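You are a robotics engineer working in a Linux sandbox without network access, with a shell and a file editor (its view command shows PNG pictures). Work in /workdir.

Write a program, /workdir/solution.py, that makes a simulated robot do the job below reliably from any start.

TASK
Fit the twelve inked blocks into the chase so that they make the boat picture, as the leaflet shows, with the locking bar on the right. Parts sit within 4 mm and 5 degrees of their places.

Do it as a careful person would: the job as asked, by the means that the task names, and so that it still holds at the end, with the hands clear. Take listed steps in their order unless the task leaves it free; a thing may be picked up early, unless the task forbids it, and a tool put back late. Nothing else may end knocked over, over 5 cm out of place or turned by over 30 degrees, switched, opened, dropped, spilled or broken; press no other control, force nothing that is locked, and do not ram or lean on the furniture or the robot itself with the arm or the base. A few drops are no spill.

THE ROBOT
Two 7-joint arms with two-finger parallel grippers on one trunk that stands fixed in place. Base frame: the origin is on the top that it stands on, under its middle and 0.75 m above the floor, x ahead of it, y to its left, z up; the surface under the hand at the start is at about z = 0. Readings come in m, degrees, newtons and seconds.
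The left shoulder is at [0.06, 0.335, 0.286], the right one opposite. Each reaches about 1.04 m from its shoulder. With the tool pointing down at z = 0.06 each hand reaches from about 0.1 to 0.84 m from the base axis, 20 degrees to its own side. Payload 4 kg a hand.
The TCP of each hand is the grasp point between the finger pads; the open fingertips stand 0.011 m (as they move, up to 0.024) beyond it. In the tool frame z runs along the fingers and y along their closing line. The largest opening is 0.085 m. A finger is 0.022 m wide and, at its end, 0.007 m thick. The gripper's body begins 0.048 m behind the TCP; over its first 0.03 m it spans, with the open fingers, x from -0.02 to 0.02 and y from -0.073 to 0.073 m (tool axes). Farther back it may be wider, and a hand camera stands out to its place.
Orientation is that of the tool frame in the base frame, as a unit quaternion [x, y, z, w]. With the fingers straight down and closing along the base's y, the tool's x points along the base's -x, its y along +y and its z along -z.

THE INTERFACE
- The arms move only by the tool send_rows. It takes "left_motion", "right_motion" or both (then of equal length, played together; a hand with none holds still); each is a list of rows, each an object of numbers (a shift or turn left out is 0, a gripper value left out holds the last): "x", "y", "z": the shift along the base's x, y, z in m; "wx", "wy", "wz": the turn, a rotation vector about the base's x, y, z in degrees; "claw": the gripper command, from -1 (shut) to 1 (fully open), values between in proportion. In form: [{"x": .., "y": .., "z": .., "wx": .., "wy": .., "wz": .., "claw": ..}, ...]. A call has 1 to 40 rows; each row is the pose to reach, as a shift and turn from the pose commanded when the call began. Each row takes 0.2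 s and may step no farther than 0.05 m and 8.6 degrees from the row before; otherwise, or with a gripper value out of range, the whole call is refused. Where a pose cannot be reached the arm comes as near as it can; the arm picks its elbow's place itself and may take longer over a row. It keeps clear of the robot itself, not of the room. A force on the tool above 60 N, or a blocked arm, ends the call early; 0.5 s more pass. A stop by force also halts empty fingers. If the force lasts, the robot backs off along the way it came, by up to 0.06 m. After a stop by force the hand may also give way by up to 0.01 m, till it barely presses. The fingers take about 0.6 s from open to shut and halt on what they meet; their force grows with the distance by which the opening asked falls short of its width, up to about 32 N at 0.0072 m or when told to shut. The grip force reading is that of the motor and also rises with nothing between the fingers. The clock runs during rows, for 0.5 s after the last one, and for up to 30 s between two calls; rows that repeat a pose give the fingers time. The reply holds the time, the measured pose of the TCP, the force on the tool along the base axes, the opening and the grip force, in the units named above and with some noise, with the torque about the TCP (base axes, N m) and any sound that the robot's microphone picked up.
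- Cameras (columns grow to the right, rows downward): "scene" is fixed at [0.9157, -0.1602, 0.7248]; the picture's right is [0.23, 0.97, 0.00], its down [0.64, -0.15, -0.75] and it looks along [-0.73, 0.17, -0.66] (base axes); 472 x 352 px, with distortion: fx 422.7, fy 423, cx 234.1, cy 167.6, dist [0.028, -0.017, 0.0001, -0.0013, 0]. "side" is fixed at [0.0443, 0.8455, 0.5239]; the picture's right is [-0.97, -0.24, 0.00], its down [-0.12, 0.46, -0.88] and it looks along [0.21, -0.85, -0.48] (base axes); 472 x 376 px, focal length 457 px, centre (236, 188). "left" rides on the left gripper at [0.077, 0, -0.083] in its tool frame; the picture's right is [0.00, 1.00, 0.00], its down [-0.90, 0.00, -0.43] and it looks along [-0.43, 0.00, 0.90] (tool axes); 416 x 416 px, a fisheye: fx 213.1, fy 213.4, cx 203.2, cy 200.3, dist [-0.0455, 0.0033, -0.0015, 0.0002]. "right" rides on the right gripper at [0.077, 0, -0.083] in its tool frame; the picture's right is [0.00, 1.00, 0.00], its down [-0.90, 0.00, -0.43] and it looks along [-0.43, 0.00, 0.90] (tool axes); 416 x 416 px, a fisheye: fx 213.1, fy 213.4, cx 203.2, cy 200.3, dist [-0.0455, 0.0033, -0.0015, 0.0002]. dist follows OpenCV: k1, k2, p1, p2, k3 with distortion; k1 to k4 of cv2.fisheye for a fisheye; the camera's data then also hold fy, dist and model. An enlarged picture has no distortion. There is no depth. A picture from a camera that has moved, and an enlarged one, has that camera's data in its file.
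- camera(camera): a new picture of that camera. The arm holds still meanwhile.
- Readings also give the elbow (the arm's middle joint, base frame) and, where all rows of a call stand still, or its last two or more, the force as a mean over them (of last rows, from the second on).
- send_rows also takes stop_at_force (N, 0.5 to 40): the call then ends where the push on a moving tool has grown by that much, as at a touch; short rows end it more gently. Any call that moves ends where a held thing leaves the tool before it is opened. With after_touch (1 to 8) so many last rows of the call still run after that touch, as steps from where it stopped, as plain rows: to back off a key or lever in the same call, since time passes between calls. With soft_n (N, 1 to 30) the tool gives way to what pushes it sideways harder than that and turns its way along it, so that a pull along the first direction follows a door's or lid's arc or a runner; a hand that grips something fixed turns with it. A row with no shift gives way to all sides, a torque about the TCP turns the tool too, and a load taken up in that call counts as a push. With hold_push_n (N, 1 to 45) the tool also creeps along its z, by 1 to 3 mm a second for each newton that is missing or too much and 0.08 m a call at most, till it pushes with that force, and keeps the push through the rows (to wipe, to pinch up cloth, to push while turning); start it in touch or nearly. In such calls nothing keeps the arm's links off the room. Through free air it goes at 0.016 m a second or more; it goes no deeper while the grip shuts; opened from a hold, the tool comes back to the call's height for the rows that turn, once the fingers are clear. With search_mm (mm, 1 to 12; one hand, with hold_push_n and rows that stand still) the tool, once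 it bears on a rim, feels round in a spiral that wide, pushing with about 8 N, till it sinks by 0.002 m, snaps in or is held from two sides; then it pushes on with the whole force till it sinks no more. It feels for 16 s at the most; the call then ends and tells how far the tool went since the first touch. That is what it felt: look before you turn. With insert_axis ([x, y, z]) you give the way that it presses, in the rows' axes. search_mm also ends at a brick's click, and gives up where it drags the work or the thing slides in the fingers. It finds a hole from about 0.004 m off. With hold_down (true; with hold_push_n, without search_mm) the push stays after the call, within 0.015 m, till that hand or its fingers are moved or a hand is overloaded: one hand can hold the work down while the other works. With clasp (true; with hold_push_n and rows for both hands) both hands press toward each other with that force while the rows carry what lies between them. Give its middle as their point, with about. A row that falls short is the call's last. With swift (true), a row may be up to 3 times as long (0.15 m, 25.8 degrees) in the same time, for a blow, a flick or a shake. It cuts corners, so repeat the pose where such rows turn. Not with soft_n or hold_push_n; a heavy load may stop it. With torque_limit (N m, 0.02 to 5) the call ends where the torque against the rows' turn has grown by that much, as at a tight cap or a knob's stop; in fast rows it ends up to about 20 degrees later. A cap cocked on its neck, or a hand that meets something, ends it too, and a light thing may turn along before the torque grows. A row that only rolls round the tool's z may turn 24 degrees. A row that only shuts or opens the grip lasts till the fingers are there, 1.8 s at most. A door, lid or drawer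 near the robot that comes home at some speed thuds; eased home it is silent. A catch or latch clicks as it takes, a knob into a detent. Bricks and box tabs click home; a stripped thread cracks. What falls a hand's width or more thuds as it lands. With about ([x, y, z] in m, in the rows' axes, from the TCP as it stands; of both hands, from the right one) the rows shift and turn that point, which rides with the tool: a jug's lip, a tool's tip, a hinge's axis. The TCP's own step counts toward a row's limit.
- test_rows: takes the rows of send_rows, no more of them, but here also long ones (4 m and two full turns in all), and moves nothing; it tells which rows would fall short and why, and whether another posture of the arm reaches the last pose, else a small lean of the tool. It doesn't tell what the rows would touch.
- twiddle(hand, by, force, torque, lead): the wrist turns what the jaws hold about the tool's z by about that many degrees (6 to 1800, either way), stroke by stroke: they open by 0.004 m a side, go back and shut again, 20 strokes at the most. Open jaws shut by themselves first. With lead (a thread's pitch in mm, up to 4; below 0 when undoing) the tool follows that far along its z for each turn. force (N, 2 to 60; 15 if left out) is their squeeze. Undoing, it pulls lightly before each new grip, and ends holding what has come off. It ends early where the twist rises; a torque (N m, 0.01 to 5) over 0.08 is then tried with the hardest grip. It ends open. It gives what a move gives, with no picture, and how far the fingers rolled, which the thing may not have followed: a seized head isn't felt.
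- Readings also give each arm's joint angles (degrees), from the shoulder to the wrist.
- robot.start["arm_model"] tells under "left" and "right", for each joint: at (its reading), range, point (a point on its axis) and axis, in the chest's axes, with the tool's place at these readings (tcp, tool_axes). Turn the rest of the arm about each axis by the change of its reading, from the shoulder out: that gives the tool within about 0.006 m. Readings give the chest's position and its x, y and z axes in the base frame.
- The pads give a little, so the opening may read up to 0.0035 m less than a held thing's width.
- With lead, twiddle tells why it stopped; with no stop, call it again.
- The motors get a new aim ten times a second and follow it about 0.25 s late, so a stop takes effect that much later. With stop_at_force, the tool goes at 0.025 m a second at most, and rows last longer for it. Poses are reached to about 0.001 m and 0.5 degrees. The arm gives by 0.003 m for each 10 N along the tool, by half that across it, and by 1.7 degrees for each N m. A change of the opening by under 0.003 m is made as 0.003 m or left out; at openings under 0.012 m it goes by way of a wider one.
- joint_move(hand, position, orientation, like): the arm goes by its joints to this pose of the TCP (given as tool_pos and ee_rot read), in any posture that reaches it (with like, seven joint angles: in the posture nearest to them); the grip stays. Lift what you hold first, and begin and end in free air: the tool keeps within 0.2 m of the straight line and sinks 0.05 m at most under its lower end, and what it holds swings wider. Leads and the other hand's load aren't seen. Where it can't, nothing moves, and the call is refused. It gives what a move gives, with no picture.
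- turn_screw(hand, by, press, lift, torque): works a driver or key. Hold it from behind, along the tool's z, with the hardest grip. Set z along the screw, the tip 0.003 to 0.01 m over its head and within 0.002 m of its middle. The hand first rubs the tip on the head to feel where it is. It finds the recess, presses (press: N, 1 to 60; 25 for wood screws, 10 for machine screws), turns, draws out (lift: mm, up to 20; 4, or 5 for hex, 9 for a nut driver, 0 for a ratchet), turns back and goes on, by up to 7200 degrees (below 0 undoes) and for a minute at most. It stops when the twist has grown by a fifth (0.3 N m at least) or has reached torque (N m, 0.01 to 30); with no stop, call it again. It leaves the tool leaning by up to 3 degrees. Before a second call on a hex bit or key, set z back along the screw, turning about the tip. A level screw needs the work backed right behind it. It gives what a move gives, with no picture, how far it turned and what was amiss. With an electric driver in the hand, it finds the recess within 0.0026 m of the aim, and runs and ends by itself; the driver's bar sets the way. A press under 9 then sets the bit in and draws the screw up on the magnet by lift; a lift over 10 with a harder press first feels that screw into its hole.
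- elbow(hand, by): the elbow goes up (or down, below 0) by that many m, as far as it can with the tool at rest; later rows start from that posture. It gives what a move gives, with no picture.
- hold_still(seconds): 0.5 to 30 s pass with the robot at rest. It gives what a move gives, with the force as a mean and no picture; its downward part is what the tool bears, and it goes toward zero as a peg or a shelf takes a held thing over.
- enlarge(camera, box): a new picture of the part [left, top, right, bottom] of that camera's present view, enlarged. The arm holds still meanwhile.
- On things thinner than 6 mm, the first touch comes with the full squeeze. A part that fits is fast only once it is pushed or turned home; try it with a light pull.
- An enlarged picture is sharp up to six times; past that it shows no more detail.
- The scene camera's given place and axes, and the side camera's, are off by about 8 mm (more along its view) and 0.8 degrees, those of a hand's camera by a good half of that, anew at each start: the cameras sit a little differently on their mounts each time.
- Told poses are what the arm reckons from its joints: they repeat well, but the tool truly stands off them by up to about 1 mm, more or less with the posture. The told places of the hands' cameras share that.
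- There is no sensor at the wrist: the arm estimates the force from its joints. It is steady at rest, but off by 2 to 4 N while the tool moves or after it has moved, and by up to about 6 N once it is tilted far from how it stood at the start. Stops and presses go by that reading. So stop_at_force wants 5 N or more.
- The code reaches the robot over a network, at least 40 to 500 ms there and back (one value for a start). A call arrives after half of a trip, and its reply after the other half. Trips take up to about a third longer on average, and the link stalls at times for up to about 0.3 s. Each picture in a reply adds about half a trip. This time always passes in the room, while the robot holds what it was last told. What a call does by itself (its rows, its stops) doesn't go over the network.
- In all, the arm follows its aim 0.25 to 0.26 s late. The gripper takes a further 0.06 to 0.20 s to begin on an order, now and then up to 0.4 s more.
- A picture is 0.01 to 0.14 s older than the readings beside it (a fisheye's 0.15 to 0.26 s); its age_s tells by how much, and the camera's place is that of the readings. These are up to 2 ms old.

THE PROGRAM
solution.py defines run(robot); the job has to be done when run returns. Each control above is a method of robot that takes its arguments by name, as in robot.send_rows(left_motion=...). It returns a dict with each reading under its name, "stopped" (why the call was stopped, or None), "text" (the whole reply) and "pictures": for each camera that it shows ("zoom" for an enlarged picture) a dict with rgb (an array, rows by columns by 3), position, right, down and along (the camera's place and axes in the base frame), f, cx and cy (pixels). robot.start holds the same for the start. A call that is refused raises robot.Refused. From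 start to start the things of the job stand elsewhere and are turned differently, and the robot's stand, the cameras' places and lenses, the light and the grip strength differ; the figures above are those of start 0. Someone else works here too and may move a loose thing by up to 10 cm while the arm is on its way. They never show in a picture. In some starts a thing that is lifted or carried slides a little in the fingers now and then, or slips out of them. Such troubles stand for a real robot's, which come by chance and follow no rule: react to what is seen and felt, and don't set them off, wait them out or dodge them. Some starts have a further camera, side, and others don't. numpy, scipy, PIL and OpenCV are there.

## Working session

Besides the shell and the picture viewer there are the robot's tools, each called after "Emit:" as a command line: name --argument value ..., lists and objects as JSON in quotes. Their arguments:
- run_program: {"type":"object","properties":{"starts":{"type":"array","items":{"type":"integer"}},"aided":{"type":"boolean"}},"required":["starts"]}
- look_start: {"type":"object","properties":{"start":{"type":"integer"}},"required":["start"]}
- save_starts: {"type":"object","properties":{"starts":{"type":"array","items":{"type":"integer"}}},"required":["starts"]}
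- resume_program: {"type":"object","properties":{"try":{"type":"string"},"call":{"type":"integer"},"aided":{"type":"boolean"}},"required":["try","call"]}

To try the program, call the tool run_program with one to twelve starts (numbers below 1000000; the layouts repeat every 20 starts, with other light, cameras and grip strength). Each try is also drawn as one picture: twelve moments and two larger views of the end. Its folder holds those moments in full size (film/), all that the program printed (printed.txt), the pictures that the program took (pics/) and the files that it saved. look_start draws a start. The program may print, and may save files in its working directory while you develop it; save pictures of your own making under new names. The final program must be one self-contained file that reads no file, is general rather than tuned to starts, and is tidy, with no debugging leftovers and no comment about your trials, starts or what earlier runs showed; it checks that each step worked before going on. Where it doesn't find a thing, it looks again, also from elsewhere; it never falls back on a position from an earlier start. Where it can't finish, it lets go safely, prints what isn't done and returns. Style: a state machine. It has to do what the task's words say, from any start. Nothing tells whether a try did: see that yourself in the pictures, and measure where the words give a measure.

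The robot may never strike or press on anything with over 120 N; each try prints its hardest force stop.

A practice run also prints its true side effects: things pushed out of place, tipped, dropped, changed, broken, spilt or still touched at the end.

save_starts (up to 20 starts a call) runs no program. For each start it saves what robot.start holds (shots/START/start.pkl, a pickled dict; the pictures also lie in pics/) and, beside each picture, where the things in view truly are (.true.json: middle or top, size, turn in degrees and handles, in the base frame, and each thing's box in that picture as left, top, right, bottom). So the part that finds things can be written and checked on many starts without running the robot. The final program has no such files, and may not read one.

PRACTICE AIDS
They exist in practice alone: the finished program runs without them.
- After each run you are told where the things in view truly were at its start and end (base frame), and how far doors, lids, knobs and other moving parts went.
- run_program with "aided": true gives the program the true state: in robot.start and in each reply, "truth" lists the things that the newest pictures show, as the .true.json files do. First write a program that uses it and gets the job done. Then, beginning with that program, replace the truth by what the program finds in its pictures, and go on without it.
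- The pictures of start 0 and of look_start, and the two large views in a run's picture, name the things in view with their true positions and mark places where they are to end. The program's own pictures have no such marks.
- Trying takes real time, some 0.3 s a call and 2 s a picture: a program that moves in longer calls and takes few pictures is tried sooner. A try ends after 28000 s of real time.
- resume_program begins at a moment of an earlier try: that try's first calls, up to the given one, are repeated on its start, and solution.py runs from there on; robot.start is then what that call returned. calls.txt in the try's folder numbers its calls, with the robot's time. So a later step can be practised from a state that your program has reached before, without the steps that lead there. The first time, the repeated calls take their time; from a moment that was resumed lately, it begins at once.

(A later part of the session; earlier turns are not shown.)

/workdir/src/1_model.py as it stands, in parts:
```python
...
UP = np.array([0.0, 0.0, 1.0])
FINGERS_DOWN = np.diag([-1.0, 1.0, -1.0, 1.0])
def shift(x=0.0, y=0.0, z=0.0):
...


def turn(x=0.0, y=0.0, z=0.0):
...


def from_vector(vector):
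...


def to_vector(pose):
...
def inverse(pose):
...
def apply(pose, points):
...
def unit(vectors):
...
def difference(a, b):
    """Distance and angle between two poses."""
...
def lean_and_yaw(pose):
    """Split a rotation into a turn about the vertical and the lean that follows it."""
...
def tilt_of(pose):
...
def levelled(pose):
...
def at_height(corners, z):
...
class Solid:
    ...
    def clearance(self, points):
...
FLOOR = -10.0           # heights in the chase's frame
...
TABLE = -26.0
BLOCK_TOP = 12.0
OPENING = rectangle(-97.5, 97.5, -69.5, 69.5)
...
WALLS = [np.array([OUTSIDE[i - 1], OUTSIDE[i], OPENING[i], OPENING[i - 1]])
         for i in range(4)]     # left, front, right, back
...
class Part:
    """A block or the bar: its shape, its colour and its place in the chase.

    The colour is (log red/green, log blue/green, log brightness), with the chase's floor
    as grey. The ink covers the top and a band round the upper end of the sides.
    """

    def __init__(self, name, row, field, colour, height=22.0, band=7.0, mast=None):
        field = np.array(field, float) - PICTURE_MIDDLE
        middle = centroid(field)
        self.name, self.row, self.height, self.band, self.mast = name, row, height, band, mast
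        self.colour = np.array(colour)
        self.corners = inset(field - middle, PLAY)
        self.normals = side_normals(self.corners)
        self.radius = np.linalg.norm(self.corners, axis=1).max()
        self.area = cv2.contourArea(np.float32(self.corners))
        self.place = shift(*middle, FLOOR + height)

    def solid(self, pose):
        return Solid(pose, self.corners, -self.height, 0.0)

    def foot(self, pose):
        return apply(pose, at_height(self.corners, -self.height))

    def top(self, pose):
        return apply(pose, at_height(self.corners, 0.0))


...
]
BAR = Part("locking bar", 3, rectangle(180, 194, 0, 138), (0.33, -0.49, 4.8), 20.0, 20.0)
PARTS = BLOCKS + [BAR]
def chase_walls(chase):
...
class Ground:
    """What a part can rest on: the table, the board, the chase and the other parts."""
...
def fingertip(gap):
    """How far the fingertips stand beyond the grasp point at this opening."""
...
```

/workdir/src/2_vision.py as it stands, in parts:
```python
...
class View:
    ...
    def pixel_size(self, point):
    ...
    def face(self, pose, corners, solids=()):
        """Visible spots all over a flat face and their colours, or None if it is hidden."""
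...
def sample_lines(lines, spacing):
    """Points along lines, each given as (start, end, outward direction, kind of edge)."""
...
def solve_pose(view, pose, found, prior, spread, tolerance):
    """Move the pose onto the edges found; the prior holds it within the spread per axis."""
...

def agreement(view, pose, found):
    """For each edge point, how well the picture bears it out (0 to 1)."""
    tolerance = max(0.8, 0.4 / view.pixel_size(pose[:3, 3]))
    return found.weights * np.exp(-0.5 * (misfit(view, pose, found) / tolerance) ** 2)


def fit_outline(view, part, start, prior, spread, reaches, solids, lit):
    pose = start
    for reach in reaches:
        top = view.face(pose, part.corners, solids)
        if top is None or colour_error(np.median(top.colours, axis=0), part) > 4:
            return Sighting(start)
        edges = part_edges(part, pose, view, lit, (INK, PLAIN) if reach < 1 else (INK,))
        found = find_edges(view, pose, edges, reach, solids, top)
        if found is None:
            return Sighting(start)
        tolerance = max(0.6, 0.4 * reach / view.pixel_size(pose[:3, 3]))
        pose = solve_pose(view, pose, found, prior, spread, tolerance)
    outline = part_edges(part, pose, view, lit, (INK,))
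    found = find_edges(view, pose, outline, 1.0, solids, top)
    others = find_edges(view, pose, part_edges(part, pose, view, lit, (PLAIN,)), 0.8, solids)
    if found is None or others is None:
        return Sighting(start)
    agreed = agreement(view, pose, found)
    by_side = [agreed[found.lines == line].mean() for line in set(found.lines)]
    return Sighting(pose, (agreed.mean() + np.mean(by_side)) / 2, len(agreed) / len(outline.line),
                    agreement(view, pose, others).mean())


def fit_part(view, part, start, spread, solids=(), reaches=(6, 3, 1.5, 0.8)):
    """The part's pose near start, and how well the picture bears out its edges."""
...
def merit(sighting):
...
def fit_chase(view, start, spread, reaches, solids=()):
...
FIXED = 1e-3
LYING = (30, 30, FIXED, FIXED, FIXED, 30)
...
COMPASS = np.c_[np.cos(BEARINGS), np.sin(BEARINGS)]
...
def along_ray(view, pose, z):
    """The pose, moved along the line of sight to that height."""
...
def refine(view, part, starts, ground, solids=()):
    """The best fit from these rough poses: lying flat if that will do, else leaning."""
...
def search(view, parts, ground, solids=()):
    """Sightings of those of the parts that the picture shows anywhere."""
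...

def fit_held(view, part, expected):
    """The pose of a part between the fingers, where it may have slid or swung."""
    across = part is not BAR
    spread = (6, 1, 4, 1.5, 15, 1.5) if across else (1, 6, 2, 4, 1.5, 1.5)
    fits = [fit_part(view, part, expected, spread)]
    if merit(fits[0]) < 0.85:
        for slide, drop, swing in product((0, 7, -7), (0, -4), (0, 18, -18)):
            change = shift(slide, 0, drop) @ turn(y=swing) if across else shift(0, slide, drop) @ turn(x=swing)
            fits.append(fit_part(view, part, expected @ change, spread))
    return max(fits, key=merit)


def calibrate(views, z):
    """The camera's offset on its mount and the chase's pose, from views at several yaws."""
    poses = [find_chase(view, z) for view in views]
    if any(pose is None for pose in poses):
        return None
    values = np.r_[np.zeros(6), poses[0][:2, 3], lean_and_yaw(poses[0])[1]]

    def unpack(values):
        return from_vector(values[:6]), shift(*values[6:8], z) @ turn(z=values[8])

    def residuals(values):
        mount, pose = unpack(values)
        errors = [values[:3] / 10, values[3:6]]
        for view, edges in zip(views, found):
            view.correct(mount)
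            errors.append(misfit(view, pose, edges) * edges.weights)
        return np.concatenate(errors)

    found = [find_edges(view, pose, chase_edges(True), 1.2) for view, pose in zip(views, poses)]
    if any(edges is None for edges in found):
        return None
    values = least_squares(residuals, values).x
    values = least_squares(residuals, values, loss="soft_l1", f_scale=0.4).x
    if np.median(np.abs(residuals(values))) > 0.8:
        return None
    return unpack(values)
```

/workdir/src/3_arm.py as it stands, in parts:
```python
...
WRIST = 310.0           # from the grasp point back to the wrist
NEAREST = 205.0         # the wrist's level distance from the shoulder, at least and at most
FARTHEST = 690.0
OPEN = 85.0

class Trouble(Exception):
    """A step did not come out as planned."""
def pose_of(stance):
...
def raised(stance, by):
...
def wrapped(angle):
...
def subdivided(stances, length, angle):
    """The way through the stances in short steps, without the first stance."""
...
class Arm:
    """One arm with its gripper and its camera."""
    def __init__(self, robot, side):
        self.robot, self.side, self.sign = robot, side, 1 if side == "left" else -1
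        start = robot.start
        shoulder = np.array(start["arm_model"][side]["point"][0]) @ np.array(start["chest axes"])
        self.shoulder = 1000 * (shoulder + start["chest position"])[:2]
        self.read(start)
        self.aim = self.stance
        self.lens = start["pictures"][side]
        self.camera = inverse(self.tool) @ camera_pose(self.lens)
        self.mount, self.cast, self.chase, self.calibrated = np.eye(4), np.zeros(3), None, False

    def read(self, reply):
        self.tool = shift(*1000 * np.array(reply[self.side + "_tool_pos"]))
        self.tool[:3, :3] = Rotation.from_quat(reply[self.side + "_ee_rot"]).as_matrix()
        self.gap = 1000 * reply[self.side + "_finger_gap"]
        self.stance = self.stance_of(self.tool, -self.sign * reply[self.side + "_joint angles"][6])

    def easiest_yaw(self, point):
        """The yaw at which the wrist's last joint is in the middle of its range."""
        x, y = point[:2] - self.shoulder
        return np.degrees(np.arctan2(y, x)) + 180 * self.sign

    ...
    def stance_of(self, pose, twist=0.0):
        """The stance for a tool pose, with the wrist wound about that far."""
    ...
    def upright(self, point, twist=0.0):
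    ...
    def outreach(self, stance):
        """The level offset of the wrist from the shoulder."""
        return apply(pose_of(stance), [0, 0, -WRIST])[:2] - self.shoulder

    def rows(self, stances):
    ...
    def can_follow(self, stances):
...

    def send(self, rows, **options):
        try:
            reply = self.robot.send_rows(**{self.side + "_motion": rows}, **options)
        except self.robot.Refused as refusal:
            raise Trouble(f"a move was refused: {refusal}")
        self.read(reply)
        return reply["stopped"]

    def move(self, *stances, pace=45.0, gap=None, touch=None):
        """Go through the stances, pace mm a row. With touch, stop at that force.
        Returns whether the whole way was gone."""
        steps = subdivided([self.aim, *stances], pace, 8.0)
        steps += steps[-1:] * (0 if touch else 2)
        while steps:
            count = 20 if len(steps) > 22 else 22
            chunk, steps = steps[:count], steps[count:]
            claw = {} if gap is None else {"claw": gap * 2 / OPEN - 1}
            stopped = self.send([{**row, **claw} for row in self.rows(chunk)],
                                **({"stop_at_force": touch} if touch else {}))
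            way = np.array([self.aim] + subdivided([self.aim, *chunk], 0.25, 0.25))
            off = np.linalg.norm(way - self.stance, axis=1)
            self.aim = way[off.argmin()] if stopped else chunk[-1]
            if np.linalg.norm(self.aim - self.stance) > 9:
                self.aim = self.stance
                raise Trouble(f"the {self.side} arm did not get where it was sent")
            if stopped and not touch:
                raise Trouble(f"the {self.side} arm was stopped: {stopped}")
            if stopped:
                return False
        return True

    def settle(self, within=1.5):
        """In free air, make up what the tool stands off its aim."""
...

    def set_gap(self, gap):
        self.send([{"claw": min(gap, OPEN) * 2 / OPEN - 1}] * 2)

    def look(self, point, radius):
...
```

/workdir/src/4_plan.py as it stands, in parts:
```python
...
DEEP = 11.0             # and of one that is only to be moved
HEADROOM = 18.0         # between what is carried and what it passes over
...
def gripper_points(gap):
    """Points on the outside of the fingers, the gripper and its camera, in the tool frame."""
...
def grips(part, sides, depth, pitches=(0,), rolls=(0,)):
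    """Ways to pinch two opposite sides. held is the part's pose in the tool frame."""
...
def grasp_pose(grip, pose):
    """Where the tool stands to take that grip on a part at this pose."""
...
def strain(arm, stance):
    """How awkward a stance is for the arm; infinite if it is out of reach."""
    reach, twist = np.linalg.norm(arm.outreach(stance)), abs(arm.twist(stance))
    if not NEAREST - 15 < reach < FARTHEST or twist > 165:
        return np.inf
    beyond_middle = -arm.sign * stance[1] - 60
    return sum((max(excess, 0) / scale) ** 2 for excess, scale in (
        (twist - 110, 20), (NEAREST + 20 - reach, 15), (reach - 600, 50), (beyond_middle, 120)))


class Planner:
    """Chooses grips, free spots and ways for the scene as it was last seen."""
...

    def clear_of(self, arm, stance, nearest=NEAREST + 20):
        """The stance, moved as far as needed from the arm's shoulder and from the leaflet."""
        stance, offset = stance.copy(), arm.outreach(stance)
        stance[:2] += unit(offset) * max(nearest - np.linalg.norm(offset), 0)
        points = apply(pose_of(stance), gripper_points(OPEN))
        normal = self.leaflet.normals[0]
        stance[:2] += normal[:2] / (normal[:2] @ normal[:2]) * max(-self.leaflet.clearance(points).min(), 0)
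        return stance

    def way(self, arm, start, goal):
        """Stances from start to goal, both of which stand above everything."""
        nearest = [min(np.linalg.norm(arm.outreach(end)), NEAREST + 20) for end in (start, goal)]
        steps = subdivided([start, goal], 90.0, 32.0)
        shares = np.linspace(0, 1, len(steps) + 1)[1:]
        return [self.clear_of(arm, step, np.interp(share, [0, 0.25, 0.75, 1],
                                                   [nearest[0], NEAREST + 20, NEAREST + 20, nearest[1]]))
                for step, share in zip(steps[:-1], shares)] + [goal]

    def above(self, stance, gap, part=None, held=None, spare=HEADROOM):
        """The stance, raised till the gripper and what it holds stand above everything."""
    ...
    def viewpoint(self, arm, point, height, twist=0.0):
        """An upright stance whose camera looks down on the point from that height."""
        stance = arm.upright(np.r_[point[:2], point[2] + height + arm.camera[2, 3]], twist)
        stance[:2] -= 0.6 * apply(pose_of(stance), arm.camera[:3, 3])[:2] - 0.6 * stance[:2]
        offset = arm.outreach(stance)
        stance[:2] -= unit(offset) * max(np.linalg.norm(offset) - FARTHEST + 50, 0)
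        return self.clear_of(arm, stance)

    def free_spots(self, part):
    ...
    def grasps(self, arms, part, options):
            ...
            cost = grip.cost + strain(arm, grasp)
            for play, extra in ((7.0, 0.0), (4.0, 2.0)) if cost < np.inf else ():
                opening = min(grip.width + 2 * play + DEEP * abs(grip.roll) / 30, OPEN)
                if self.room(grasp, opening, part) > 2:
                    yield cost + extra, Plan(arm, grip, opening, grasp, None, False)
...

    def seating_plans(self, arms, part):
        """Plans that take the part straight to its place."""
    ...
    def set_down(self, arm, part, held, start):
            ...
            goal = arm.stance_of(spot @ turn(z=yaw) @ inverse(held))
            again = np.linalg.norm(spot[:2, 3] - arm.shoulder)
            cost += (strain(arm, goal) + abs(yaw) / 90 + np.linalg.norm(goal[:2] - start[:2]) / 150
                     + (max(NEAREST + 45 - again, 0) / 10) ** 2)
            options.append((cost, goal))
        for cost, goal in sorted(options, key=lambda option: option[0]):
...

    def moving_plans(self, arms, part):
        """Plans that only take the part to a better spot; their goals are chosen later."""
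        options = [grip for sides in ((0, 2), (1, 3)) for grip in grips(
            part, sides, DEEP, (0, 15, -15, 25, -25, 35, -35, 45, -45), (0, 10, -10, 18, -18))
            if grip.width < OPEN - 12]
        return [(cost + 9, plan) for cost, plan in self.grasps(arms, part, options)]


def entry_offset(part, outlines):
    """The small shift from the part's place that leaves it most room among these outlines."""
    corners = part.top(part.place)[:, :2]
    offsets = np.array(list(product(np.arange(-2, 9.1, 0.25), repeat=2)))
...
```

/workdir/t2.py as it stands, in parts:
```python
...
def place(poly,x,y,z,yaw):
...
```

```bash
cd /workdir && python - <<'E'
def sub(f,a,b):
    s=open(f).read(); assert s.count(a)==1,(f,s.count(a),a); open(f,'w').write(s.replace(a,b))
M,V,A,Pn,J=['src/'+n for n in('1_model.py','2_vision.py','3_arm.py','4_plan.py','5_job.py')]
sub(M,'''    as grey. The ink covers the top and a band round the upper end of the sides.
''','''    as grey. The ink covers the top and a band round the upper end of the sides. blur is
    how far the outline that a camera sees may lie off the true one.
''')
sub(M,'''height=22.0, band=7.0, mast=None):''','''height=22.0, band=7.0, mast=None, blur=0.4):''')
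sub(M,'''        self.colour = np.array(colour)
''','''        self.colour, self.blur = np.array(colour), blur
''')
sub(M,'''(0.33, -0.49, 4.8), 20.0, 20.0)''','''(0.33, -0.49, 4.8), 20.0, 20.0, blur=0.7)''')
sub(V,'''def agreement(view, pose, found):''','''def agreement(view, pose, found, blur=0.4):''')
sub(V,'''max(0.8, 0.4 / view.pixel_size(pose[:3, 3]))''','''max(0.8, blur / view.pixel_size(pose[:3, 3]))''')
sub(V,'''        tolerance = max(0.6, 0.4 * reach / view.pixel_size(pose[:3, 3]))
        pose = solve_pose(view, pose, found, prior,''','''        tolerance = max(0.6, max(0.4 * reach, part.blur) / view.pixel_size(pose[:3, 3]))
        pose = solve_pose(view, pose, found, prior,''')
sub(V,'''    agreed = agreement(view, pose, found)
''','''    agreed = agreement(view, pose, found, part.blur)
''')
sub(V,'''agreement(view, pose, others).mean())''','''agreement(view, pose, others, part.blur).mean())''')
s=open(V).read(); a=s.index('def fit_held'); b=s.index('def calibrate')
s=s[:a]+'''def fit_held(view, part, expected):
    """The pose of a part between the fingers: as it was taken, unless it has slid or swung."""
    def held(along, across, depth, swing, roll):
        """Six numbers in the part's frame, from those along and across the finger pads."""
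        return np.array([across, along, depth, swing, roll, 0] if part is BAR
                        else [along, across, depth, roll, swing, 0])

    yaw = [0, 0, 0, 0, 0, 1.5]
    firm = fit_part(view, part, expected, held(6, 1, FIXED, FIXED, 1.5) + yaw)
    if merit(firm) > 0.92:
        return firm
    spread = held(6, 1, 1 if part is BAR else 4, 15, 1.5) + yaw
    fits = [fit_part(view, part, expected @ from_vector(held(slide, 0, drop, swing, 0)), spread)
            for slide, drop, swing in product((0, 7, -7), (0, -3), (0, 6, -6, 18, -18))]
    return max(fits + [firm], key=lambda fit: merit(fit) + 0.06 * (fit is firm))


'''+s[b:]
s=s.replace('errors = [values[:3] / 10, values[3:6]]','errors = [values[:3] / 2, values[3:6] * 5]')
s=s.replace('''    if np.median(np.abs(residuals(values))) > 0.8:''','''    if np.median(np.abs(residuals(values))) > 0.8 or np.any(np.abs(values[:6]) > [25] * 3 + [3] * 3):''')
s=s.replace('"""The camera\'s offset on its mount and the chase\'s pose, from views at several yaws."""','"""The camera\'s offset on its mount and the chase\'s pose, from several views of the chase."""')
open(V,'w').write(s)

sub(A,'''NEAREST = 205.0         # the wrist's level distance from the shoulder, at least and at most
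FARTHEST = 690.0
''','''NEAREST = 248.0         # the wrist's distance from the shoulder, at least and at most
FARTHEST = 715.0
UPPER_ARM = 421.0
FOREARM = 314.0
''')
sub(A,'''(shoulder + start["chest position"])[:2]''','''(shoulder + start["chest position"])''')
sub(A,'''        self.stance = self.stance_of(self.tool, -self.sign * reply[self.side + "_joint angles"][6])
''','''        self.joints = reply[self.side + "_joint angles"]
        self.stance = self.stance_of(self.tool, -self.sign * self.joints[6])
''')
sub(A,'''x, y = point[:2] - self.shoulder''','''x, y = point[:2] - self.shoulder[:2]''')
sub(A,'''        """The level offset of the wrist from the shoulder."""
        return apply(pose_of(stance), [0, 0, -WRIST])[:2] - self.shoulder
''','''        """The level direction away from the shoulder, and how much the wrist could still move
        in and out along it. Inward, the upper arm must not come to stand upright."""
        wrist = apply(pose_of(stance), [0, 0, -WRIST]) - self.shoulder
        nearest = np.sqrt(max(NEAREST ** 2 - wrist[2] ** 2,
                              (FOREARM + 25) ** 2 - (UPPER_ARM - wrist[2]) ** 2, 0))
        farthest = np.sqrt(max(FARTHEST ** 2 - wrist[2] ** 2, 0))
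        distance = np.linalg.norm(wrist[:2])
        return unit(wrist[:2]), distance - nearest, farthest - distance
''')
sub(A,'''            way = np.array([self.aim] + subdivided([self.aim, *chunk], 0.25, 0.25))
            off = np.linalg.norm(way - self.stance, axis=1)
            self.aim = way[off.argmin()] if stopped else chunk[-1]
            if np.linalg.norm(self.aim - self.stance) > 9:
                self.aim = self.stance
                raise Trouble(f"the {self.side} arm did not get where it was sent")
            if stopped and not touch:
                raise Trouble(f"the {self.side} arm was stopped: {stopped}")
            if stopped:
                return False
        return True
''','''            way = np.array([self.aim] + subdivided([self.aim, *chunk], 0.25, 0.25))
            self.aim = way[np.linalg.norm(way - self.stance, axis=1).argmin() if stopped else -1]
            if np.linalg.norm(self.aim - self.stance) > 9:
                self.aim = self.stance
                raise Trouble(f"the {self.side} arm did not get where it was sent")
            if stopped:
                return False
        return True
''')
sub(A,'''        self.read(reply)
        return reply["stopped"]
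''','''        self.read(reply)
        if reply["stopped"] and "as much as was asked" not in reply["stopped"]:
            self.aim = self.stance
            raise Trouble(reply["stopped"].split(";")[0])
        return bool(reply["stopped"])
''')
sub(A,'''    def send(self, rows, **options):
''','''    def send(self, rows, **options):
        """Play the rows; whether the touch that was asked for has ended them."""
''')
sub(A,'''    def set_gap(self, gap):
        self.send([{"claw": min(gap, OPEN) * 2 / OPEN - 1}] * 2)
''','''    def unwind(self):
        """In free air, bring the elbow back on top if it has wandered round."""
        if abs(self.joints[2]) < 70 and self.joints[1] > 0:
            return
        tool = pose_of(self.aim)
        like = [180 - self.sign * self.easiest_yaw(self.aim), 15, 0, 95, 0, 70, self.joints[6]]
        try:
            self.read(self.robot.joint_move(
                hand=self.side, position=(tool[:3, 3] / 1000).tolist(), like=list(map(float, like)),
                orientation=Rotation.from_matrix(tool[:3, :3]).as_quat().tolist()))
        except self.robot.Refused:
            return
        self.aim = self.stance

    def set_gap(self, *gaps):
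        self.send([{"claw": min(gap, OPEN) * 2 / OPEN - 1} for gap in gaps + gaps[-1:]])
''')

sub(Pn,'''    reach, twist = np.linalg.norm(arm.outreach(stance)), abs(arm.twist(stance))
    if not NEAREST - 15 < reach < FARTHEST or twist > 165:
''','''    (_, inward, outward), twist = arm.outreach(stance), abs(arm.twist(stance))
    if min(inward, outward) < 0 or twist > 165:
''')
sub(Pn,'''(NEAREST + 20 - reach, 15), (reach - 600, 50),''','''(20 - inward, 15), (90 - outward, 50),''')
sub(Pn,'''    def clear_of(self, arm, stance, nearest=NEAREST + 20):
        """The stance, moved as far as needed from the arm's shoulder and from the leaflet."""
        stance, offset = stance.copy(), arm.outreach(stance)
        stance[:2] += unit(offset) * max(nearest - np.linalg.norm(offset), 0)
''','''    def clear_of(self, arm, stance, spare=15.0):
        """The stance, moved as far as needed into the arm's reach and away from the leaflet."""
        stance, (direction, inward, outward) = stance.copy(), arm.outreach(stance)
        stance[:2] += direction * (max(spare - inward, 0) - max(spare - outward, 0))
''')
sub(Pn,'''        nearest = [min(np.linalg.norm(arm.outreach(end)), NEAREST + 20) for end in (start, goal)]
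        steps = subdivided([start, goal], 90.0, 32.0)
        shares = np.linspace(0, 1, len(steps) + 1)[1:]
        return [self.clear_of(arm, step, np.interp(share, [0, 0.25, 0.75, 1],
                                                   [nearest[0], NEAREST + 20, NEAREST + 20, nearest[1]]))
                for step, share in zip(steps[:-1], shares)] + [goal]
''','''        return [self.clear_of(arm, step) for step in subdivided([start, goal], 90.0, 32.0)[:-1]] + [goal]
''')
sub(Pn,'''        offset = arm.outreach(stance)
        stance[:2] -= unit(offset) * max(np.linalg.norm(offset) - FARTHEST + 50, 0)
        return self.clear_of(arm, stance)
''','''        return self.clear_of(arm, stance, 25)
''')
sub(Pn,'''            again = np.linalg.norm(spot[:2, 3] - arm.shoulder)
            cost += (strain(arm, goal) + abs(yaw) / 90 + np.linalg.norm(goal[:2] - start[:2]) / 150
                     + (max(NEAREST + 45 - again, 0) / 10) ** 2)
''','''            cost += (strain(arm, goal) + abs(yaw) / 90 + np.linalg.norm(goal[:2] - start[:2]) / 150
                     + 3 * strain(arm, arm.upright(spot[:3, 3] + 17 * UP)))
''')
sub(Pn,'''        options = [grip for sides in ((0, 2), (1, 3)) for grip in grips(
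            part, sides, DEEP, (0, 15, -15, 25, -25, 35, -35, 45, -45), (0, 10, -10, 18, -18))
            if grip.width < OPEN - 12]
''','''        options = [grip._replace(cost=grip.cost + (DEEP - depth) / 3)
                   for sides, depth in product(((0, 2), (1, 3)), (DEEP, 7.0, 4.0))
                   for grip in grips(part, sides, depth, (0, 15, -15, 25, -25, 35, -35, 45, -45),
                                     (0, 10, -10, 18, -18) if depth == DEEP else (0,))
                   if grip.width < OPEN - 12]
''')
sub(Pn,'''            for play, extra in ((7.0, 0.0), (4.0, 2.0)) if cost < np.inf else ():''','''            for play, extra in ((7.0, 0.0), (4.0, 1.5), (2.5, 4.0)) if cost < np.inf else ():''')
sub(Pn,'''self.room(grasp, opening, part) > 2:''','''self.room(grasp, opening, part) > 1.5:''')
s=open(Pn).read()
s=s.replace('''

def entry_offset(''','''
    def roomier(self, part):
        """A pose close by where the part would have more room round it."""
        solids = [other.solid(pose) for other, pose in self.poses.items() if other is not part]
        solids += chase_walls(self.chase)
        outline = sample_lines([(part.corners[i - 1], part.corners[i], 0, 0) for i in range(4)], 4.0)
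        outline = at_height(outline.points, 2 - part.height)

        def room(pose):
            return min(solid.clearance(apply(pose, outline)).min() for solid in solids)

        start = levelled(self.poses[part])
        return max((shift(*distance * direction) @ start for distance in (20, 12, 6)
                    for direction in COMPASS[::10]), key=room)


def entry_offset(''')
open(Pn,'w').write(s)
E
cat > src/5_job.py <<'E'
# --------------------------------------------------------------------------- the job

TRIES = 14              # for each part
SEEN = 0.72             # the merit of a sighting that counts
SURE = 0.88             # and of one that needs no second look
TOUCH = 9.0             # newtons
OVER_RIM = 2.5 - FLOOR  # a part that is lifted so far from its seat passes over the rim


class State(Enum):
    FIND_CHASE = auto()
    CALIBRATE = auto()
    SURVEY = auto()
    CHOOSE = auto()
    LOCATE = auto()
    PLAN = auto()
    APPROACH = auto()
    GRASP = auto()
    SET_DOWN = auto()
    CARRY = auto()
    SEAT = auto()
    CHECK = auto()
    DRAG = auto()
    REVIEW = auto()
    RECOVER = auto()
    FINISH = auto()
    DONE = auto()


class Job:
    """The state machine: each state is the method of that name and returns the next one."""

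    def __init__(self, robot):
        self.arms = [Arm(robot, "right"), Arm(robot, "left")]
        self.arm = self.arms[0]
        self.loose, self.merits = {}, {}    # where each part was last seen, and how clearly
        self.seated = {}                    # the poses of the finished parts in the chase's frame
        self.tries = Counter()
        self.part = self.chosen = self.held = self.drag_goal = None
        self.complete = False

    def run(self):
        state = State.FIND_CHASE
        while state is not State.DONE:
            try:
                state = getattr(self, state.name.lower())()
            except Trouble as trouble:
                print(f"{self.part.name if self.part else 'setting up'}: {trouble}")
                state = State.DONE if state is State.FINISH else State.RECOVER

    # ---- helpers

    @property
    def ground(self):
        seated = {part: self.arm.chase @ pose for part, pose in self.seated.items()}
        return Ground(self.arm.chase, {**self.loose, **seated})

    @property
    def planner(self):
        return Planner(self.ground)

    def spent(self, what, limit):
        self.tries[what] += 1
        return self.tries[what] > limit

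    def solids(self, but=None):
        """The seated parts, which may hide things from the camera."""
        return [part.solid(self.arm.chase @ pose) for part, pose in self.seated.items() if part is not but]

    def offset(self, part):
        """How a loose part stands off its place: its distance, its turn and how far its highest
        corner stands too high."""
        pose = inverse(self.arm.chase @ part.place) @ self.loose[part]
        yaw = abs(lean_and_yaw(pose)[1])
        return (np.linalg.norm(pose[:2, 3]), min(yaw, 180 - yaw) if part is BAR else yaw,
                np.abs(part.top(pose)[:, 2]).max())

    def accept(self, part):
        """Count the part as seated if it lies in its place."""
        if np.all(np.less(self.offset(part), (3.5, 3.5, 2.0))):
            self.seated[part] = inverse(self.arm.chase) @ self.loose.pop(part)
        return part in self.seated

    def travel(self, goal, gap=None):
        """Rise above everything, then go to a stance that is above everything too."""
        arm, planner = self.arm, self.planner
        start = planner.above(arm.aim, arm.gap, self.part, self.held, HEADROOM - 2)
        arm.move(start, *planner.way(arm, start, goal), gap=gap, pace=45 if self.held is None else 30)
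        arm.settle()

    def park(self):
        arm = self.arm
        rest = arm.upright((340, 560 * arm.sign, 300), -60 * arm.sign)
        if arm.chase is None:
            arm.move(rest)
        else:
            self.travel(rest)
        arm.unwind()

    def use(self, arm):
        if arm is not self.arm:
            self.park()
            self.arm = arm

    def scan(self, point, radius, twist=0.0):
        """Look down on a point with the arm on that side, and note the loose parts there."""
        if self.arm.sign * point[1] < -150:
            self.use(next(arm for arm in self.arms if arm is not self.arm))
        self.travel(self.planner.viewpoint(self.arm, point, 90 + 1.25 * radius, twist), OPEN)
        view, solids = self.arm.look(point, radius), self.solids() + chase_walls(self.arm.chase)
        wanted = [part for part in PARTS if part not in self.seated]
        for part, sighting in search(view, wanted, self.ground, solids).items():
            if merit(sighting) > min(self.merits.get(part, 0), SURE):
                self.loose[part], self.merits[part] = sighting.pose, merit(sighting)

    def sight(self, part, pose):
        """Look closely at a part that is expected at this pose; whether it is there."""
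        view, solids = self.arm.look(pose[:3, 3], part.radius + 25), self.solids() + chase_walls(self.arm.chase)
        best = refine(view, part, [pose], self.ground, solids)
        if merit(best) < SURE:
            best = max([best, *search(view, [part], self.ground, solids).values()], key=merit)
        if part is BAR and difference(pose, best.pose)[1] > 90:
            best = best._replace(pose=best.pose @ turn(z=180))
        if merit(best) > SEEN:
            self.loose[part], self.merits[part] = best.pose, merit(best)
        return merit(best) > SEEN

    def sight_chase(self, solids):
        """Set the chase's pose right for the arm's present posture, or follow it if it was moved."""
        arm = self.arm
        spread, reaches = (3, 3, FIXED, FIXED, FIXED, 1), (2.9, 1.5, 1)
        fit = fit_chase(arm.look(arm.chase[:3, 3], 125), arm.chase, spread, reaches, solids)
        if fit.support > 0.45:
            arm.chase = fit.pose
            return
        for twist in (0, 70, -70):
            self.travel(self.planner.viewpoint(arm, arm.chase[:3, 3], 300, twist))
            view = arm.look(arm.chase[:3, 3], 230)
            pose = find_chase(view, arm.chase[2, 3])
            if pose is not None:
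                pose = along_ray(view, levelled(pose), arm.chase[2, 3])
                moved = fit_chase(view, pose, spread, reaches).pose @ inverse(arm.chase)
                for each in self.arms:
                    each.chase = moved @ each.chase
                break
        raise Trouble("the chase was not where it had been")

    def holding(self):
        width = self.chosen.grip.width
        return width - (4 if self.chosen.seating else min(14, width / 2)) < self.arm.gap < width + 6

    def let_go(self):
        self.loose[self.part], self.held = self.arm.tool @ self.held, None
        self.arm.set_gap(self.arm.gap + 9)
        self.arm.move(raised(self.arm.aim, 45), pace=20)

    # ---- getting to know the scene

    def find_chase(self):
        self.arm = self.arms[1]
        self.park()
        self.arm = arm = self.arms[0]
        for y, twist in product((-60, 90, -220), (0, 70)):
            arm.move(arm.upright((340 - min(y + 60, 0) / 2, y, 300), twist), gap=OPEN)
            pose = find_chase(arm.look(np.array([290, y + 70, -TABLE]), 230), -TABLE)
            if pose is not None:
                self.arms[1].chase = arm.chase = levelled(shift(z=-TABLE - pose[2, 3]) @ pose)
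                return State.CALIBRATE
        print("the chase was not found")
        return State.FINISH

    def calibrate(self):
        """Feel the height of the chase's floor, then measure how the camera is mounted."""
        arm = self.arm
        if self.spent(arm, 4):
            return State.FINISH
        self.travel(self.planner.viewpoint(arm, arm.chase[:3, 3], 260), OPEN)
        views = [arm.look(arm.chase[:3, 3], 150)]
        pose = find_chase(views[0], arm.chase[2, 3])
        if pose is None:
            return State.FIND_CHASE
        arm.chase = along_ray(views[0], levelled(pose), arm.chase[2, 3])
        spot = apply(arm.chase, [30 * (self.tries[arm] // 2) * (-1) ** self.tries[arm], 0, FLOOR])
        floor = arm.upright(spot + fingertip(40) * UP, -50 * arm.sign)
        self.travel(raised(floor, 60), gap=40)
        arm.move(raised(floor, 12), pace=20)
        if arm.move(raised(floor, -12), pace=3, touch=7) or abs(arm.stance[2] - floor[2]) > 7:
            raise Trouble("the chase's floor was not felt")
        z = arm.stance[2] - fingertip(arm.gap) - FLOOR
        for aside, twist, height in ((0, -95, 210), (70, -20, 230), (-70, -20, 230), (0, 85, 210)):
            point = apply(arm.chase, [aside * arm.sign, 0, 0])
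            self.travel(self.planner.viewpoint(arm, point, height, twist * arm.sign), OPEN)
            views.append(arm.look(arm.chase[:3, 3], 135))
        result = calibrate(views, z)
        if result is None:
            raise Trouble("the chase was not seen clearly")
        arm.mount, arm.chase = result
        grey = views[0].face(arm.chase @ shift(z=FLOOR), OPENING)
        if grey is not None:
            arm.cast = arm.cast + np.median(grey.colours, axis=0) * [1, 1, 0]
        arm.calibrated = True
        return State.SURVEY

    def survey(self):
        for aside in (130, 350):
            self.scan(apply(self.arm.chase, [-aside * self.arm.sign, 5, 0]), 215)
        for arm in self.arms:
            if not arm.calibrated:
                self.use(arm)
                return State.CALIBRATE
        return State.CHOOSE

    # ---- one part after the other

    def choose(self):
        self.part = next((part for part in PARTS if part not in self.seated), None)
        if self.part is None:
            return State.REVIEW
        if self.spent(self.part, TRIES):
            return State.FINISH
        return State.PLAN if self.part in self.loose else State.LOCATE

    def locate(self):
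        """Search for the part, beginning where it was last seen."""
        part, chase = self.part, self.arm.chase
        last = np.r_[self.loose.pop(part, chase)[:2, 3], chase[2, 3]]
        self.merits.pop(part, None)
        spots = [apply(chase, [x, y, 0]) for x in range(-450, 451, 150) for y in (-80, 80)]
        spots.sort(key=lambda spot: np.linalg.norm(spot - last) + 900 * (spot[1] * self.arm.sign < -150))
        looks = [(last, 170, 0), (last, 120, 70)] + [(spot, 140, 0) for spot in spots]
        for spot, radius, twist in looks:
            self.scan(spot, radius, twist * np.sign(self.arm.twist(self.arm.aim)))
            if part in self.loose and self.inspect(part):
                return State.CHOOSE
        print(f"{part.name}: not found")
        return State.FINISH

    def inspect(self, part, twist=0.0):
        """Go over a part that was seen from afar and look closely; whether it is there."""
        pose = self.loose.pop(part)
        self.merits.pop(part, None)
        self.travel(self.planner.viewpoint(self.arm, pose[:3, 3], 170, twist), OPEN)
        return self.sight(part, pose)

    def plan(self):
        """Choose the arm and the grip: straight to the place if possible, else to a better spot."""
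        part, planner = self.part, self.planner
        if self.accept(part):
            return State.CHOOSE
        if np.all(np.less(self.offset(part), (12, 20, 16))) and not self.spent((part, State.DRAG), 3):
            self.drag_goal = self.arm.chase @ shift(-0.5, -1.5) @ part.place
            return State.DRAG
        options = planner.seating_plans(self.arms, part)
        if min((cost for cost, _ in options), default=np.inf) > 6 or self.tries[part] % 5 == 0:
            options += planner.moving_plans(self.arms, part)
        options.sort(key=lambda option: option[0] + 0.3 * (option[1].arm is not self.arm))
        for plan in [plan for cost, plan in options if cost < np.inf][:25]:
            arm, held = plan.arm, plan.grip.held
            goal = plan.goal if plan.seating else planner.set_down(arm, part, held, plan.grasp)
            if goal is None:
                continue
            self.use(arm)
            start = planner.above(arm.aim, arm.gap)
            over, lifted = planner.above(plan.grasp, plan.opening), planner.above(plan.grasp, 0, part, held)
            if arm.can_follow([start, *planner.way(arm, start, over), plan.grasp, lifted,
                               *planner.way(arm, lifted, planner.above(goal, 0, part, held)), goal]):
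                self.chosen = plan._replace(goal=goal)
                return State.APPROACH
        print(f"{part.name}: no grip found")
        if self.spent((part, State.PLAN), 1):
            self.drag_goal = planner.roomier(part)
            return State.DRAG
        self.park()
        return State.LOCATE

    def approach(self):
        """Stand over the part and see that it still lies as it did."""
        part, plan, expected = self.part, self.chosen, self.loose[self.part]
        self.travel(self.planner.above(plan.grasp, plan.opening), plan.opening)
        if not self.sight(part, expected):
            print(f"{part.name}: not where it was")
            return State.LOCATE
        grasp = self.arm.stance_of(grasp_pose(plan.grip, self.loose[part]), self.arm.twist(plan.grasp))
        distance, angle = difference(expected, self.loose[part])
        if distance > 10 or angle > 7 or self.planner.room(grasp, plan.opening, part) < 1:
            return State.CHOOSE
        self.chosen = plan._replace(grasp=grasp)
        return State.GRASP

    def grasp(self):
        arm, part, plan = self.arm, self.part, self.chosen
        arm.move(raised(plan.grasp, 15), pace=10)
        if not arm.move(plan.grasp, pace=5, touch=TOUCH) or arm.stance[2] - plan.grasp[2] > 2.5:
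            raise Trouble("the fingers came down on something")
        arm.set_gap(plan.grip.width + 1, plan.grip.width - 3, 0)
        if not self.holding():
            raise Trouble("the fingers did not shut on it")
        tip = inverse(arm.tool) @ grasp_pose(plan.grip, self.loose[part])
        self.held = shift(tip[0, 3], 0, tip[2, 3]) @ plan.grip.held
        arm.move(self.planner.above(arm.aim, arm.gap, part, self.held), pace=12)
        if not self.holding():
            raise Trouble("it slipped out of the fingers")
        return State.CARRY if plan.seating else State.SET_DOWN

    def set_down(self):
        """Put the held part on a free spot of the board."""
        arm, part, plan = self.arm, self.part, self.chosen
        goal = self.planner.set_down(arm, part, self.held, arm.aim) if plan.seating else plan.goal
        if goal is None:
            raise Trouble("there is no free spot for it")
        self.travel(self.planner.above(goal, arm.gap, part, self.held))
        if not self.holding():
            raise Trouble("it slipped out of the fingers")
        arm.move(raised(goal, -1), pace=5, touch=TOUCH)
        self.let_go()
        return State.CHOOSE

    def carry(self):
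        """Bring the part over its place and measure how it hangs in the fingers."""
        arm, part = self.arm, self.part
        self.travel(self.planner.above(self.chosen.goal, arm.gap, part, self.held))
        if not self.holding():
            raise Trouble("it slipped out of the fingers")
        expected = arm.tool @ self.held
        fit = fit_held(arm.look(expected[:3, 3], part.radius + 15), part, expected)
        if merit(fit) < 0.65:
            print(f"{part.name}: not seen clearly in the fingers")
            return State.SET_DOWN
        self.held = inverse(arm.tool) @ fit.pose
        if not 1.0 < self.depth() < (7.5 if part is BAR else 10) or tilt_of(fit.pose) > 15:
            print(f"{part.name}: hangs badly in the fingers")
            return State.SET_DOWN
        self.sight_chase(self.solids() + [part.solid(fit.pose)])
        return State.SEAT

    def depth(self):
        """How far the fingertips reach below the held part's top."""
        return -apply(inverse(self.held), gripper_points(self.arm.gap))[:, 2].min()

    def seat(self):
        """Lower the part beside its neighbours, push it against them and let go."""
        arm, part = self.arm, self.part

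        def at(x, y, lift, pitch=0.0):
            pose = arm.chase @ shift(x, y, lift) @ part.place @ turn(x=pitch)
            return arm.stance_of(pose @ inverse(self.held), arm.twist(arm.aim))

        def lower(stance):
            if not arm.move(stance, pace=4, touch=TOUCH) or arm.stance[2] - stance[2] > 2.5:
                raise Trouble("it came down on something")

        outlines = [other.top(pose)[:, :2] for other, pose in self.seated.items()]
        x, y = entry_offset(part, outlines + ([] if part is BAR else WALLS[:3]))
        front = -2.25 - 0.5 * (part.row % 3)
        low = self.depth() + 1.5 + BLOCK_TOP - part.place[2, 3] if part.row else 0.7
        arm.move(at(x, y, 28), pace=10)
        lower(at(x, y, max(OVER_RIM, low)))
        if part is BAR:
            arm.move(at(-2, y, OVER_RIM), at(-2, 4, OVER_RIM), pace=3)
            lower(at(-2, 4, low + 3, 3))
            arm.move(at(-2, front, low + 3, 3), pace=3)
            lower(at(-2, front, low - 0.5))
        else:
            if part.row:
                y = front
                arm.move(at(x, y, max(OVER_RIM, low)), pace=3)
            lower(at(x, y, low))
            arm.move(at(x, front, low), at(-0.5, front, low), pace=3)
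        self.let_go()
        self.loose[part] = arm.chase @ part.place
        return State.CHECK

    def check(self):
        """See where the part has come to lie. The bar's height shows best from its side."""
        arm, part = self.arm, self.part
        if part is BAR:
            across = wrapped(lean_and_yaw(arm.chase)[1] - arm.easiest_yaw(self.loose[part][:3, 3]))
            seen = self.inspect(part, min(across, wrapped(across + 180), key=abs))
        else:
            seen = self.sight(part, self.loose[part])
        if not seen:
            self.loose[part] = arm.chase @ part.place
            return State.LOCATE
        if not self.accept(part):
            print(f"{part.name}: not yet in its place")
        return State.CHOOSE

    def drag(self):
        """Draw a part a short way with the fingertips on its top."""
        arm, part, goal = self.arm, self.part, self.drag_goal
        pose, gap = levelled(self.loose[part]), 0.0 if part is BAR else 10.0
        if part is BAR and difference(pose, goal)[1] > 90:
            goal = goal @ turn(z=180)
        held = min((inverse(turn(z=yaw) @ FINGERS_DOWN @ shift(z=-fingertip(gap))) for yaw in (0, 180)),
                   key=lambda held: abs(arm.twist(arm.stance_of(pose @ inverse(held)))))
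        start = arm.stance_of(pose @ inverse(held))
        self.travel(self.planner.above(start, gap), gap)
        if arm.move(raised(start, -6), pace=2, touch=6):
            raise Trouble("its top was not felt")
        end = arm.stance_of(goal @ inverse(held), arm.twist(start))
        end[2] = arm.stance[2] - 2
        arm.move(end, pace=2)
        arm.move(raised(end, 45), pace=15)
        arm.set_gap(OPEN)
        self.loose[part] = goal
        return State.CHECK

    # ---- the end

    def review(self):
        """Measure all the parts in the chase once more."""
        arm = self.arm
        self.travel(self.planner.viewpoint(arm, arm.chase[:3, 3], 230), OPEN)
        self.sight_chase(self.solids())
        views = [arm.look(apply(arm.chase, [x, 0, BLOCK_TOP]), 85) for x in (-35, 35)]
        for part in PARTS:
            self.loose[part] = pose = arm.chase @ self.seated.pop(part)
            solids = self.solids() + chase_walls(arm.chase)
            fit = max((fit_part(view, part, pose, LYING, solids, (3, 1.5, 0.8)) for view in views), key=merit)
            if merit(fit) > 0.8:
                self.loose[part] = fit.pose
            if merit(fit) > 0.8 or self.inspect(part):
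                self.accept(part)
        self.complete = len(self.seated) == len(PARTS)
        return State.FINISH if self.complete else State.CHOOSE

    def recover(self):
        """Get the hand free and clear after a step went wrong, then look again."""
        arm = self.arm
        if self.spent(State.RECOVER, 60):
            return State.FINISH
        if self.held is not None and self.holding() and not self.spent((self.part, self.tries[self.part]), 1):
            arm.move(self.planner.above(arm.aim, arm.gap, self.part, self.held), pace=12)
            return State.SET_DOWN
        self.release()
        if arm.chase is None:
            return State.FIND_CHASE
        if not all(each.calibrated for each in self.arms):
            return State.SURVEY if arm.calibrated else State.CALIBRATE
        return State.LOCATE if self.part else State.CHOOSE

    def release(self):
        """Lower whatever is held till it rests, open the fingers and rise."""
        arm = self.arm
        if self.held is not None:
            if self.holding():
                lowest = self.part.foot(arm.tool @ self.held)[:, 2].min()
                arm.move(raised(arm.aim, self.ground.table - lowest), pace=5, touch=TOUCH)
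            self.let_go()
        elif arm.chase is not None:
            if self.chosen and arm.gap < self.chosen.opening:
                arm.set_gap(self.chosen.opening)
            arm.move(self.planner.above(arm.aim, arm.gap), pace=15)

    def finish(self):
        missing = [part.name for part in PARTS if part not in self.seated]
        print("All parts are in the chase." if self.complete else
              "Not done: " + (", ".join(missing) or "the last check"))
        self.release()
        self.park()
        return State.DONE


def run(robot):
    Job(robot).run()
E
cat > src/dev.py <<'E'


# ======================= development recorder (not part of the final program)
import pickle, time, traceback, builtins
np.set_printoptions(suppress=True, linewidth=200, precision=1)
LOG, TRUTH, CLOCK, LINES, NOTES = [], {}, [0.0], [], []
def rec(*a): LINES.append(' '.join(map(str, a)))
def print(*a): rec('  !!', *a); NOTES.append(' '.join(map(str, a)))
def tname(p): return p.name if p is BAR else p.name + ' block'
def terr(p, pose):
    t = TRUTH.get(tname(p))
    if t is None: return 'at %s' % np.r_[pose[:3, 3], lean_and_yaw(pose)[1]]
    mid = apply(pose, np.r_[(p.corners.min(0) + p.corners.max(0)) / 2, -p.height / 2])
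    dy = wrapped(np.degrees(np.arctan2(pose[1, 0], pose[0, 0])) - t['yaw'])
    if p is BAR: dy = (dy + 90) % 180 - 90
    return 'err %s' % np.r_[mid - np.array(t['centre']) * 1e3, dy, tilt_of(pose) - t['tilt']]
class Spy:
    def __init__(s, r):
        s.r, s.start, s.Refused = r, r.start, r.Refused
        for t in r.start.get('truth', []): TRUTH[t['name']] = t
    def __getattr__(s, name):
        def call(**kw):
            try: o = getattr(s.r, name)(**kw)
            except s.r.Refused as e:
                rec('      REFUSED', name, e); raise
            for t in o.get('truth', []): TRUTH[t['name']] = t
            CLOCK[0] = o.get('t', CLOCK[0])
            if name == 'joint_move': rec('      JOINTMOVE', kw['like'], o[kw['hand'] + '_joint angles'])
            if name == 'test_rows' and not o['text'].startswith('every'): rec('      TEST', o['text'][:150].replace('\n', ' '))
            if o.get('stopped'): rec('      STOP', o['stopped'][:70])
            for line in o['text'].split('\n'):
                if 'sound' in line or 'hear' in line or 'short' in line and name != 'test_rows': rec('      TEXT', line[:150])
            return o
        return call
def instrument(robot):
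    job = Job(Spy(robot)); cur = ['']
    look = Arm.look
    def spylook(arm, point, radius):
        v = look(arm, point, radius)
        LOG.append(dict(state=cur[0], part=job.part and job.part.name, side=arm.side, rgb=np.uint8(v.rgb), f=v.focal, c=v.centre, told=v.told,
                        tool=v.tool, gap=arm.gap, mount=arm.mount, cast=arm.cast, chase=arm.chase, truth=dict(TRUTH), held=job.held, t=CLOCK[0],
                        poses={p.name: x for p, x in (job.ground.poses if arm.chase is not None else {}).items()}, seated=[p.name for p in job.seated], point=point, radius=radius))
        return v
    Arm.look = spylook
    move = Arm.move
    def spymove(arm, *st, **kw):
        r = move(arm, *st, **kw)
        if cur[0] in ('grasp', 'seat', 'drag', 'set_down'): rec('        lag', arm.stance - arm.aim, 'gap %.1f' % arm.gap)
        return r
    Arm.move = spymove
    def off(p): return to_vector(inverse(p.place) @ inverse(job.arm.chase) @ job.ground.poses[p])
    def wrap(name):
        f = getattr(job, name)
        def g():
            cur[0] = name
            try: n = f()
            except Trouble:
                rec(f'{CLOCK[0]:5.0f} #{len(LOG)} {job.arm.side[0]} {name} [{job.part and job.part.name}] TROUBLE at {job.arm.stance} q {job.arm.joints}'); raise
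            p = job.part; a = job.arm; x = ''; poses = job.ground.poses if a.chase is not None else {}
            if name == 'calibrate' and a.calibrated: x = f'mount {to_vector(a.mount)} chase {to_vector(a.chase)} cast {a.cast * 10}'
            if name == 'survey': x = ' '.join(f'{q.name[:4]}:{m:.2f}' for q, m in job.merits.items())
            if name == 'plan' and n is State.APPROACH:
                c = job.chosen; x = f'seating {c.seating} grasp {c.grasp} tw {a.twist(c.grasp):.0f} goal tw {a.twist(c.goal):.0f} roll {c.grip.roll} w {c.grip.width:.1f} open {c.opening:.0f}'
            if name in ('approach', 'check', 'locate') and p in poses: x = f'merit {job.merits.get(p, 0):.2f} tilt {tilt_of(poses[p]):.0f} {terr(p, poses[p])}'
            if name == 'check' and p in poses: x += f' OFF {off(p)}'
            if name == 'carry' and job.held is not None: x = f'depth {job.depth():.1f} vs plan {to_vector(inverse(job.chosen.grip.held) @ job.held)} {terr(p, a.tool @ job.held)} chase {to_vector(a.chase)[[0,1,5]]}'
            if name == 'review': x = ' '.join(f'{q.name[:4]}{off(q)[[0,1,5]]}' for q in PARTS if q in poses)
            if name != 'choose': rec(f'{CLOCK[0]:5.0f} #{len(LOG)} {a.side[0]} {name} [{p and p.name}] -> {n.name} {x} q{[int(q) for q in a.joints[:3]]}')
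            return n
        setattr(job, name, g)
    for s in State:
        if s is not State.DONE: wrap(s.name.lower())
    return job
def record(action):
    t0 = time.time()
    try: action()
    except Exception: rec(traceback.format_exc()); builtins.print(traceback.format_exc()[-500:])
    open('dev.txt', 'w').write('\n'.join(LINES) + '\n')
    pickle.dump(LOG, open('log.pkl', 'wb'))
    builtins.print(len(NOTES) - 1, 'notes;', NOTES[-1:], 'real', round(time.time() - t0))
def run(robot):
    record(instrument(robot).run)
E
sh build.sh dev; sh par.sh t8.py 007_start0 007_start3 | cut -c1-190; cat t7.py | head -40
```

```text
start0 13 carry sea m0.85 s0.85 c1.00 d0.87 [ 0.58 -0.65  0.3 ] 0.69/0.84/+0.1 0.97/1.00/+0.0 0.91/1.00/+0.2 0.42/0.62/-0.3 || - - - 0.85/1.00/+0.2
start0 26 carry headland m0.82 s0.81 c1.00 d0.86 [-0.18 -0.38 -0.41] 0.56/0.75/+0.1 0.97/1.00/+0.0 0.84/0.99/+0.0 0.15/0.17/-0.2 || - - - 0.81/1.00/+0.3
start0 29 approach jib m0.14 s0.10 c1.00 d0.27 [0.01 0.64 0.  ] 0.00/0.00/+0.1 0.04/0.05/-0.2 0.46/0.51/+0.1 0.00/0.01/+0.1 || - 0.04/0.05/-0.2 - -
start0 51 carry sail m0.84 s0.84 c1.00 d0.86 [ 0.33 -0.61  0.29] 0.54/0.62/+0.4 0.97/1.00/+0.0 0.88/1.00/+0.1 0.83/1.00/+0.2 || - - - 0.98/1.00/+0.0
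start0 55 carry hill m0.84 s0.83 c1.00 d0.87 [-0.01 -0.74  1.1 ] 0.51/0.61/+0.1 0.87/1.00/+0.2 0.91/1.00/+0.1 0.71/1.00/+0.3 || - - - 0.97/1.00/+0.1
007_start0 [0.14 0.87 0.95 0.98]
start3 35 carry sail m0.85 s0.85 c1.00 d0.86 [-0.16 -0.55  0.51] 0.65/1.00/+0.3 0.98/1.00/+0.1 0.79/1.00/+0.3 0.72/0.96/+0.3 || - - - 0.98/1.00/+0.1
start3 65 carry locking bar m0.94 s0.94 c0.85 d0.92 [-0.15 -0.13 -4.62] - 0.79/1.00/+0.0 0.01/0.02/+0.7 0.91/0.99/-0.0 || - - 0.98/1.00/+0.0 -
007_start3 [0.85 0.92 0.97 0.99]
import json,glob,pickle,time
from core import *
np.set_printoptions(suppress=True,linewidth=200,precision=0)
class R: pass
for n in range(20):
    r=R(); r.start=pickle.load(open(f'shots/{n}/start.pkl','rb'))
    T={}
    for f in glob.glob(f'shots/{n}/pics/*.true.json'):
        d=json.load(open(f))
        for t in (d if isinstance(d,list) else d['things']): T[t['name']]=t
    arms=[Arm(r,'right'),Arm(r,'left')]
    c=np.array(T['printing chase']['centre'][:2])*1e3 if 'printing chase' in T else np.array(T['woodcut board']['centre'][:2])*1e3-[30,0]
    chase=shift(*c,26)@turn(z=-90)
    for a in arms: a.chase=chase
    poses={}
    for p in PARTS:
        t=T.get(p.name if p is BAR else p.name+' block')
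        if t is None: continue
        poses[p]=shift(*np.array(t['centre'])*1e3)@turn(y=-t['tilt'])@turn(z=t['yaw'])@shift(*-(p.corners.min(0)+p.corners.max(0))/2,p.height/2)
    pl=Planner(Ground(chase,poses)); out=[str(c),str(len(poses))]
    for p in list(poses):
        t0=time.time(); o=pl.seating_plans(arms,p); c=min([c for c,_ in o],default=np.inf)
        if c>6:
            o+=pl.moving_plans(arms,p); o.sort(key=lambda x:x[0])
            if not o: out.append(f'{p.name} NONE {poses[p][:3,3]}'); continue
            b=o[0][1]; g=b.goal if b.seating else pl.set_down(b.arm,p,b.grip.held,b.grasp)
            out.append(f"{p.name}{poses[p][:2,3]}t{tilt_of(poses[p]):.0f} c{o[0][0]:.0f} {b.arm.side[0]}{'S' if b.seating else 'M'} lean{b.grasp[3:5]} r{b.grip.roll} ->{g if g is None else g[:2]}")
        del poses[p]
    print(n,' | '.join(out))
```

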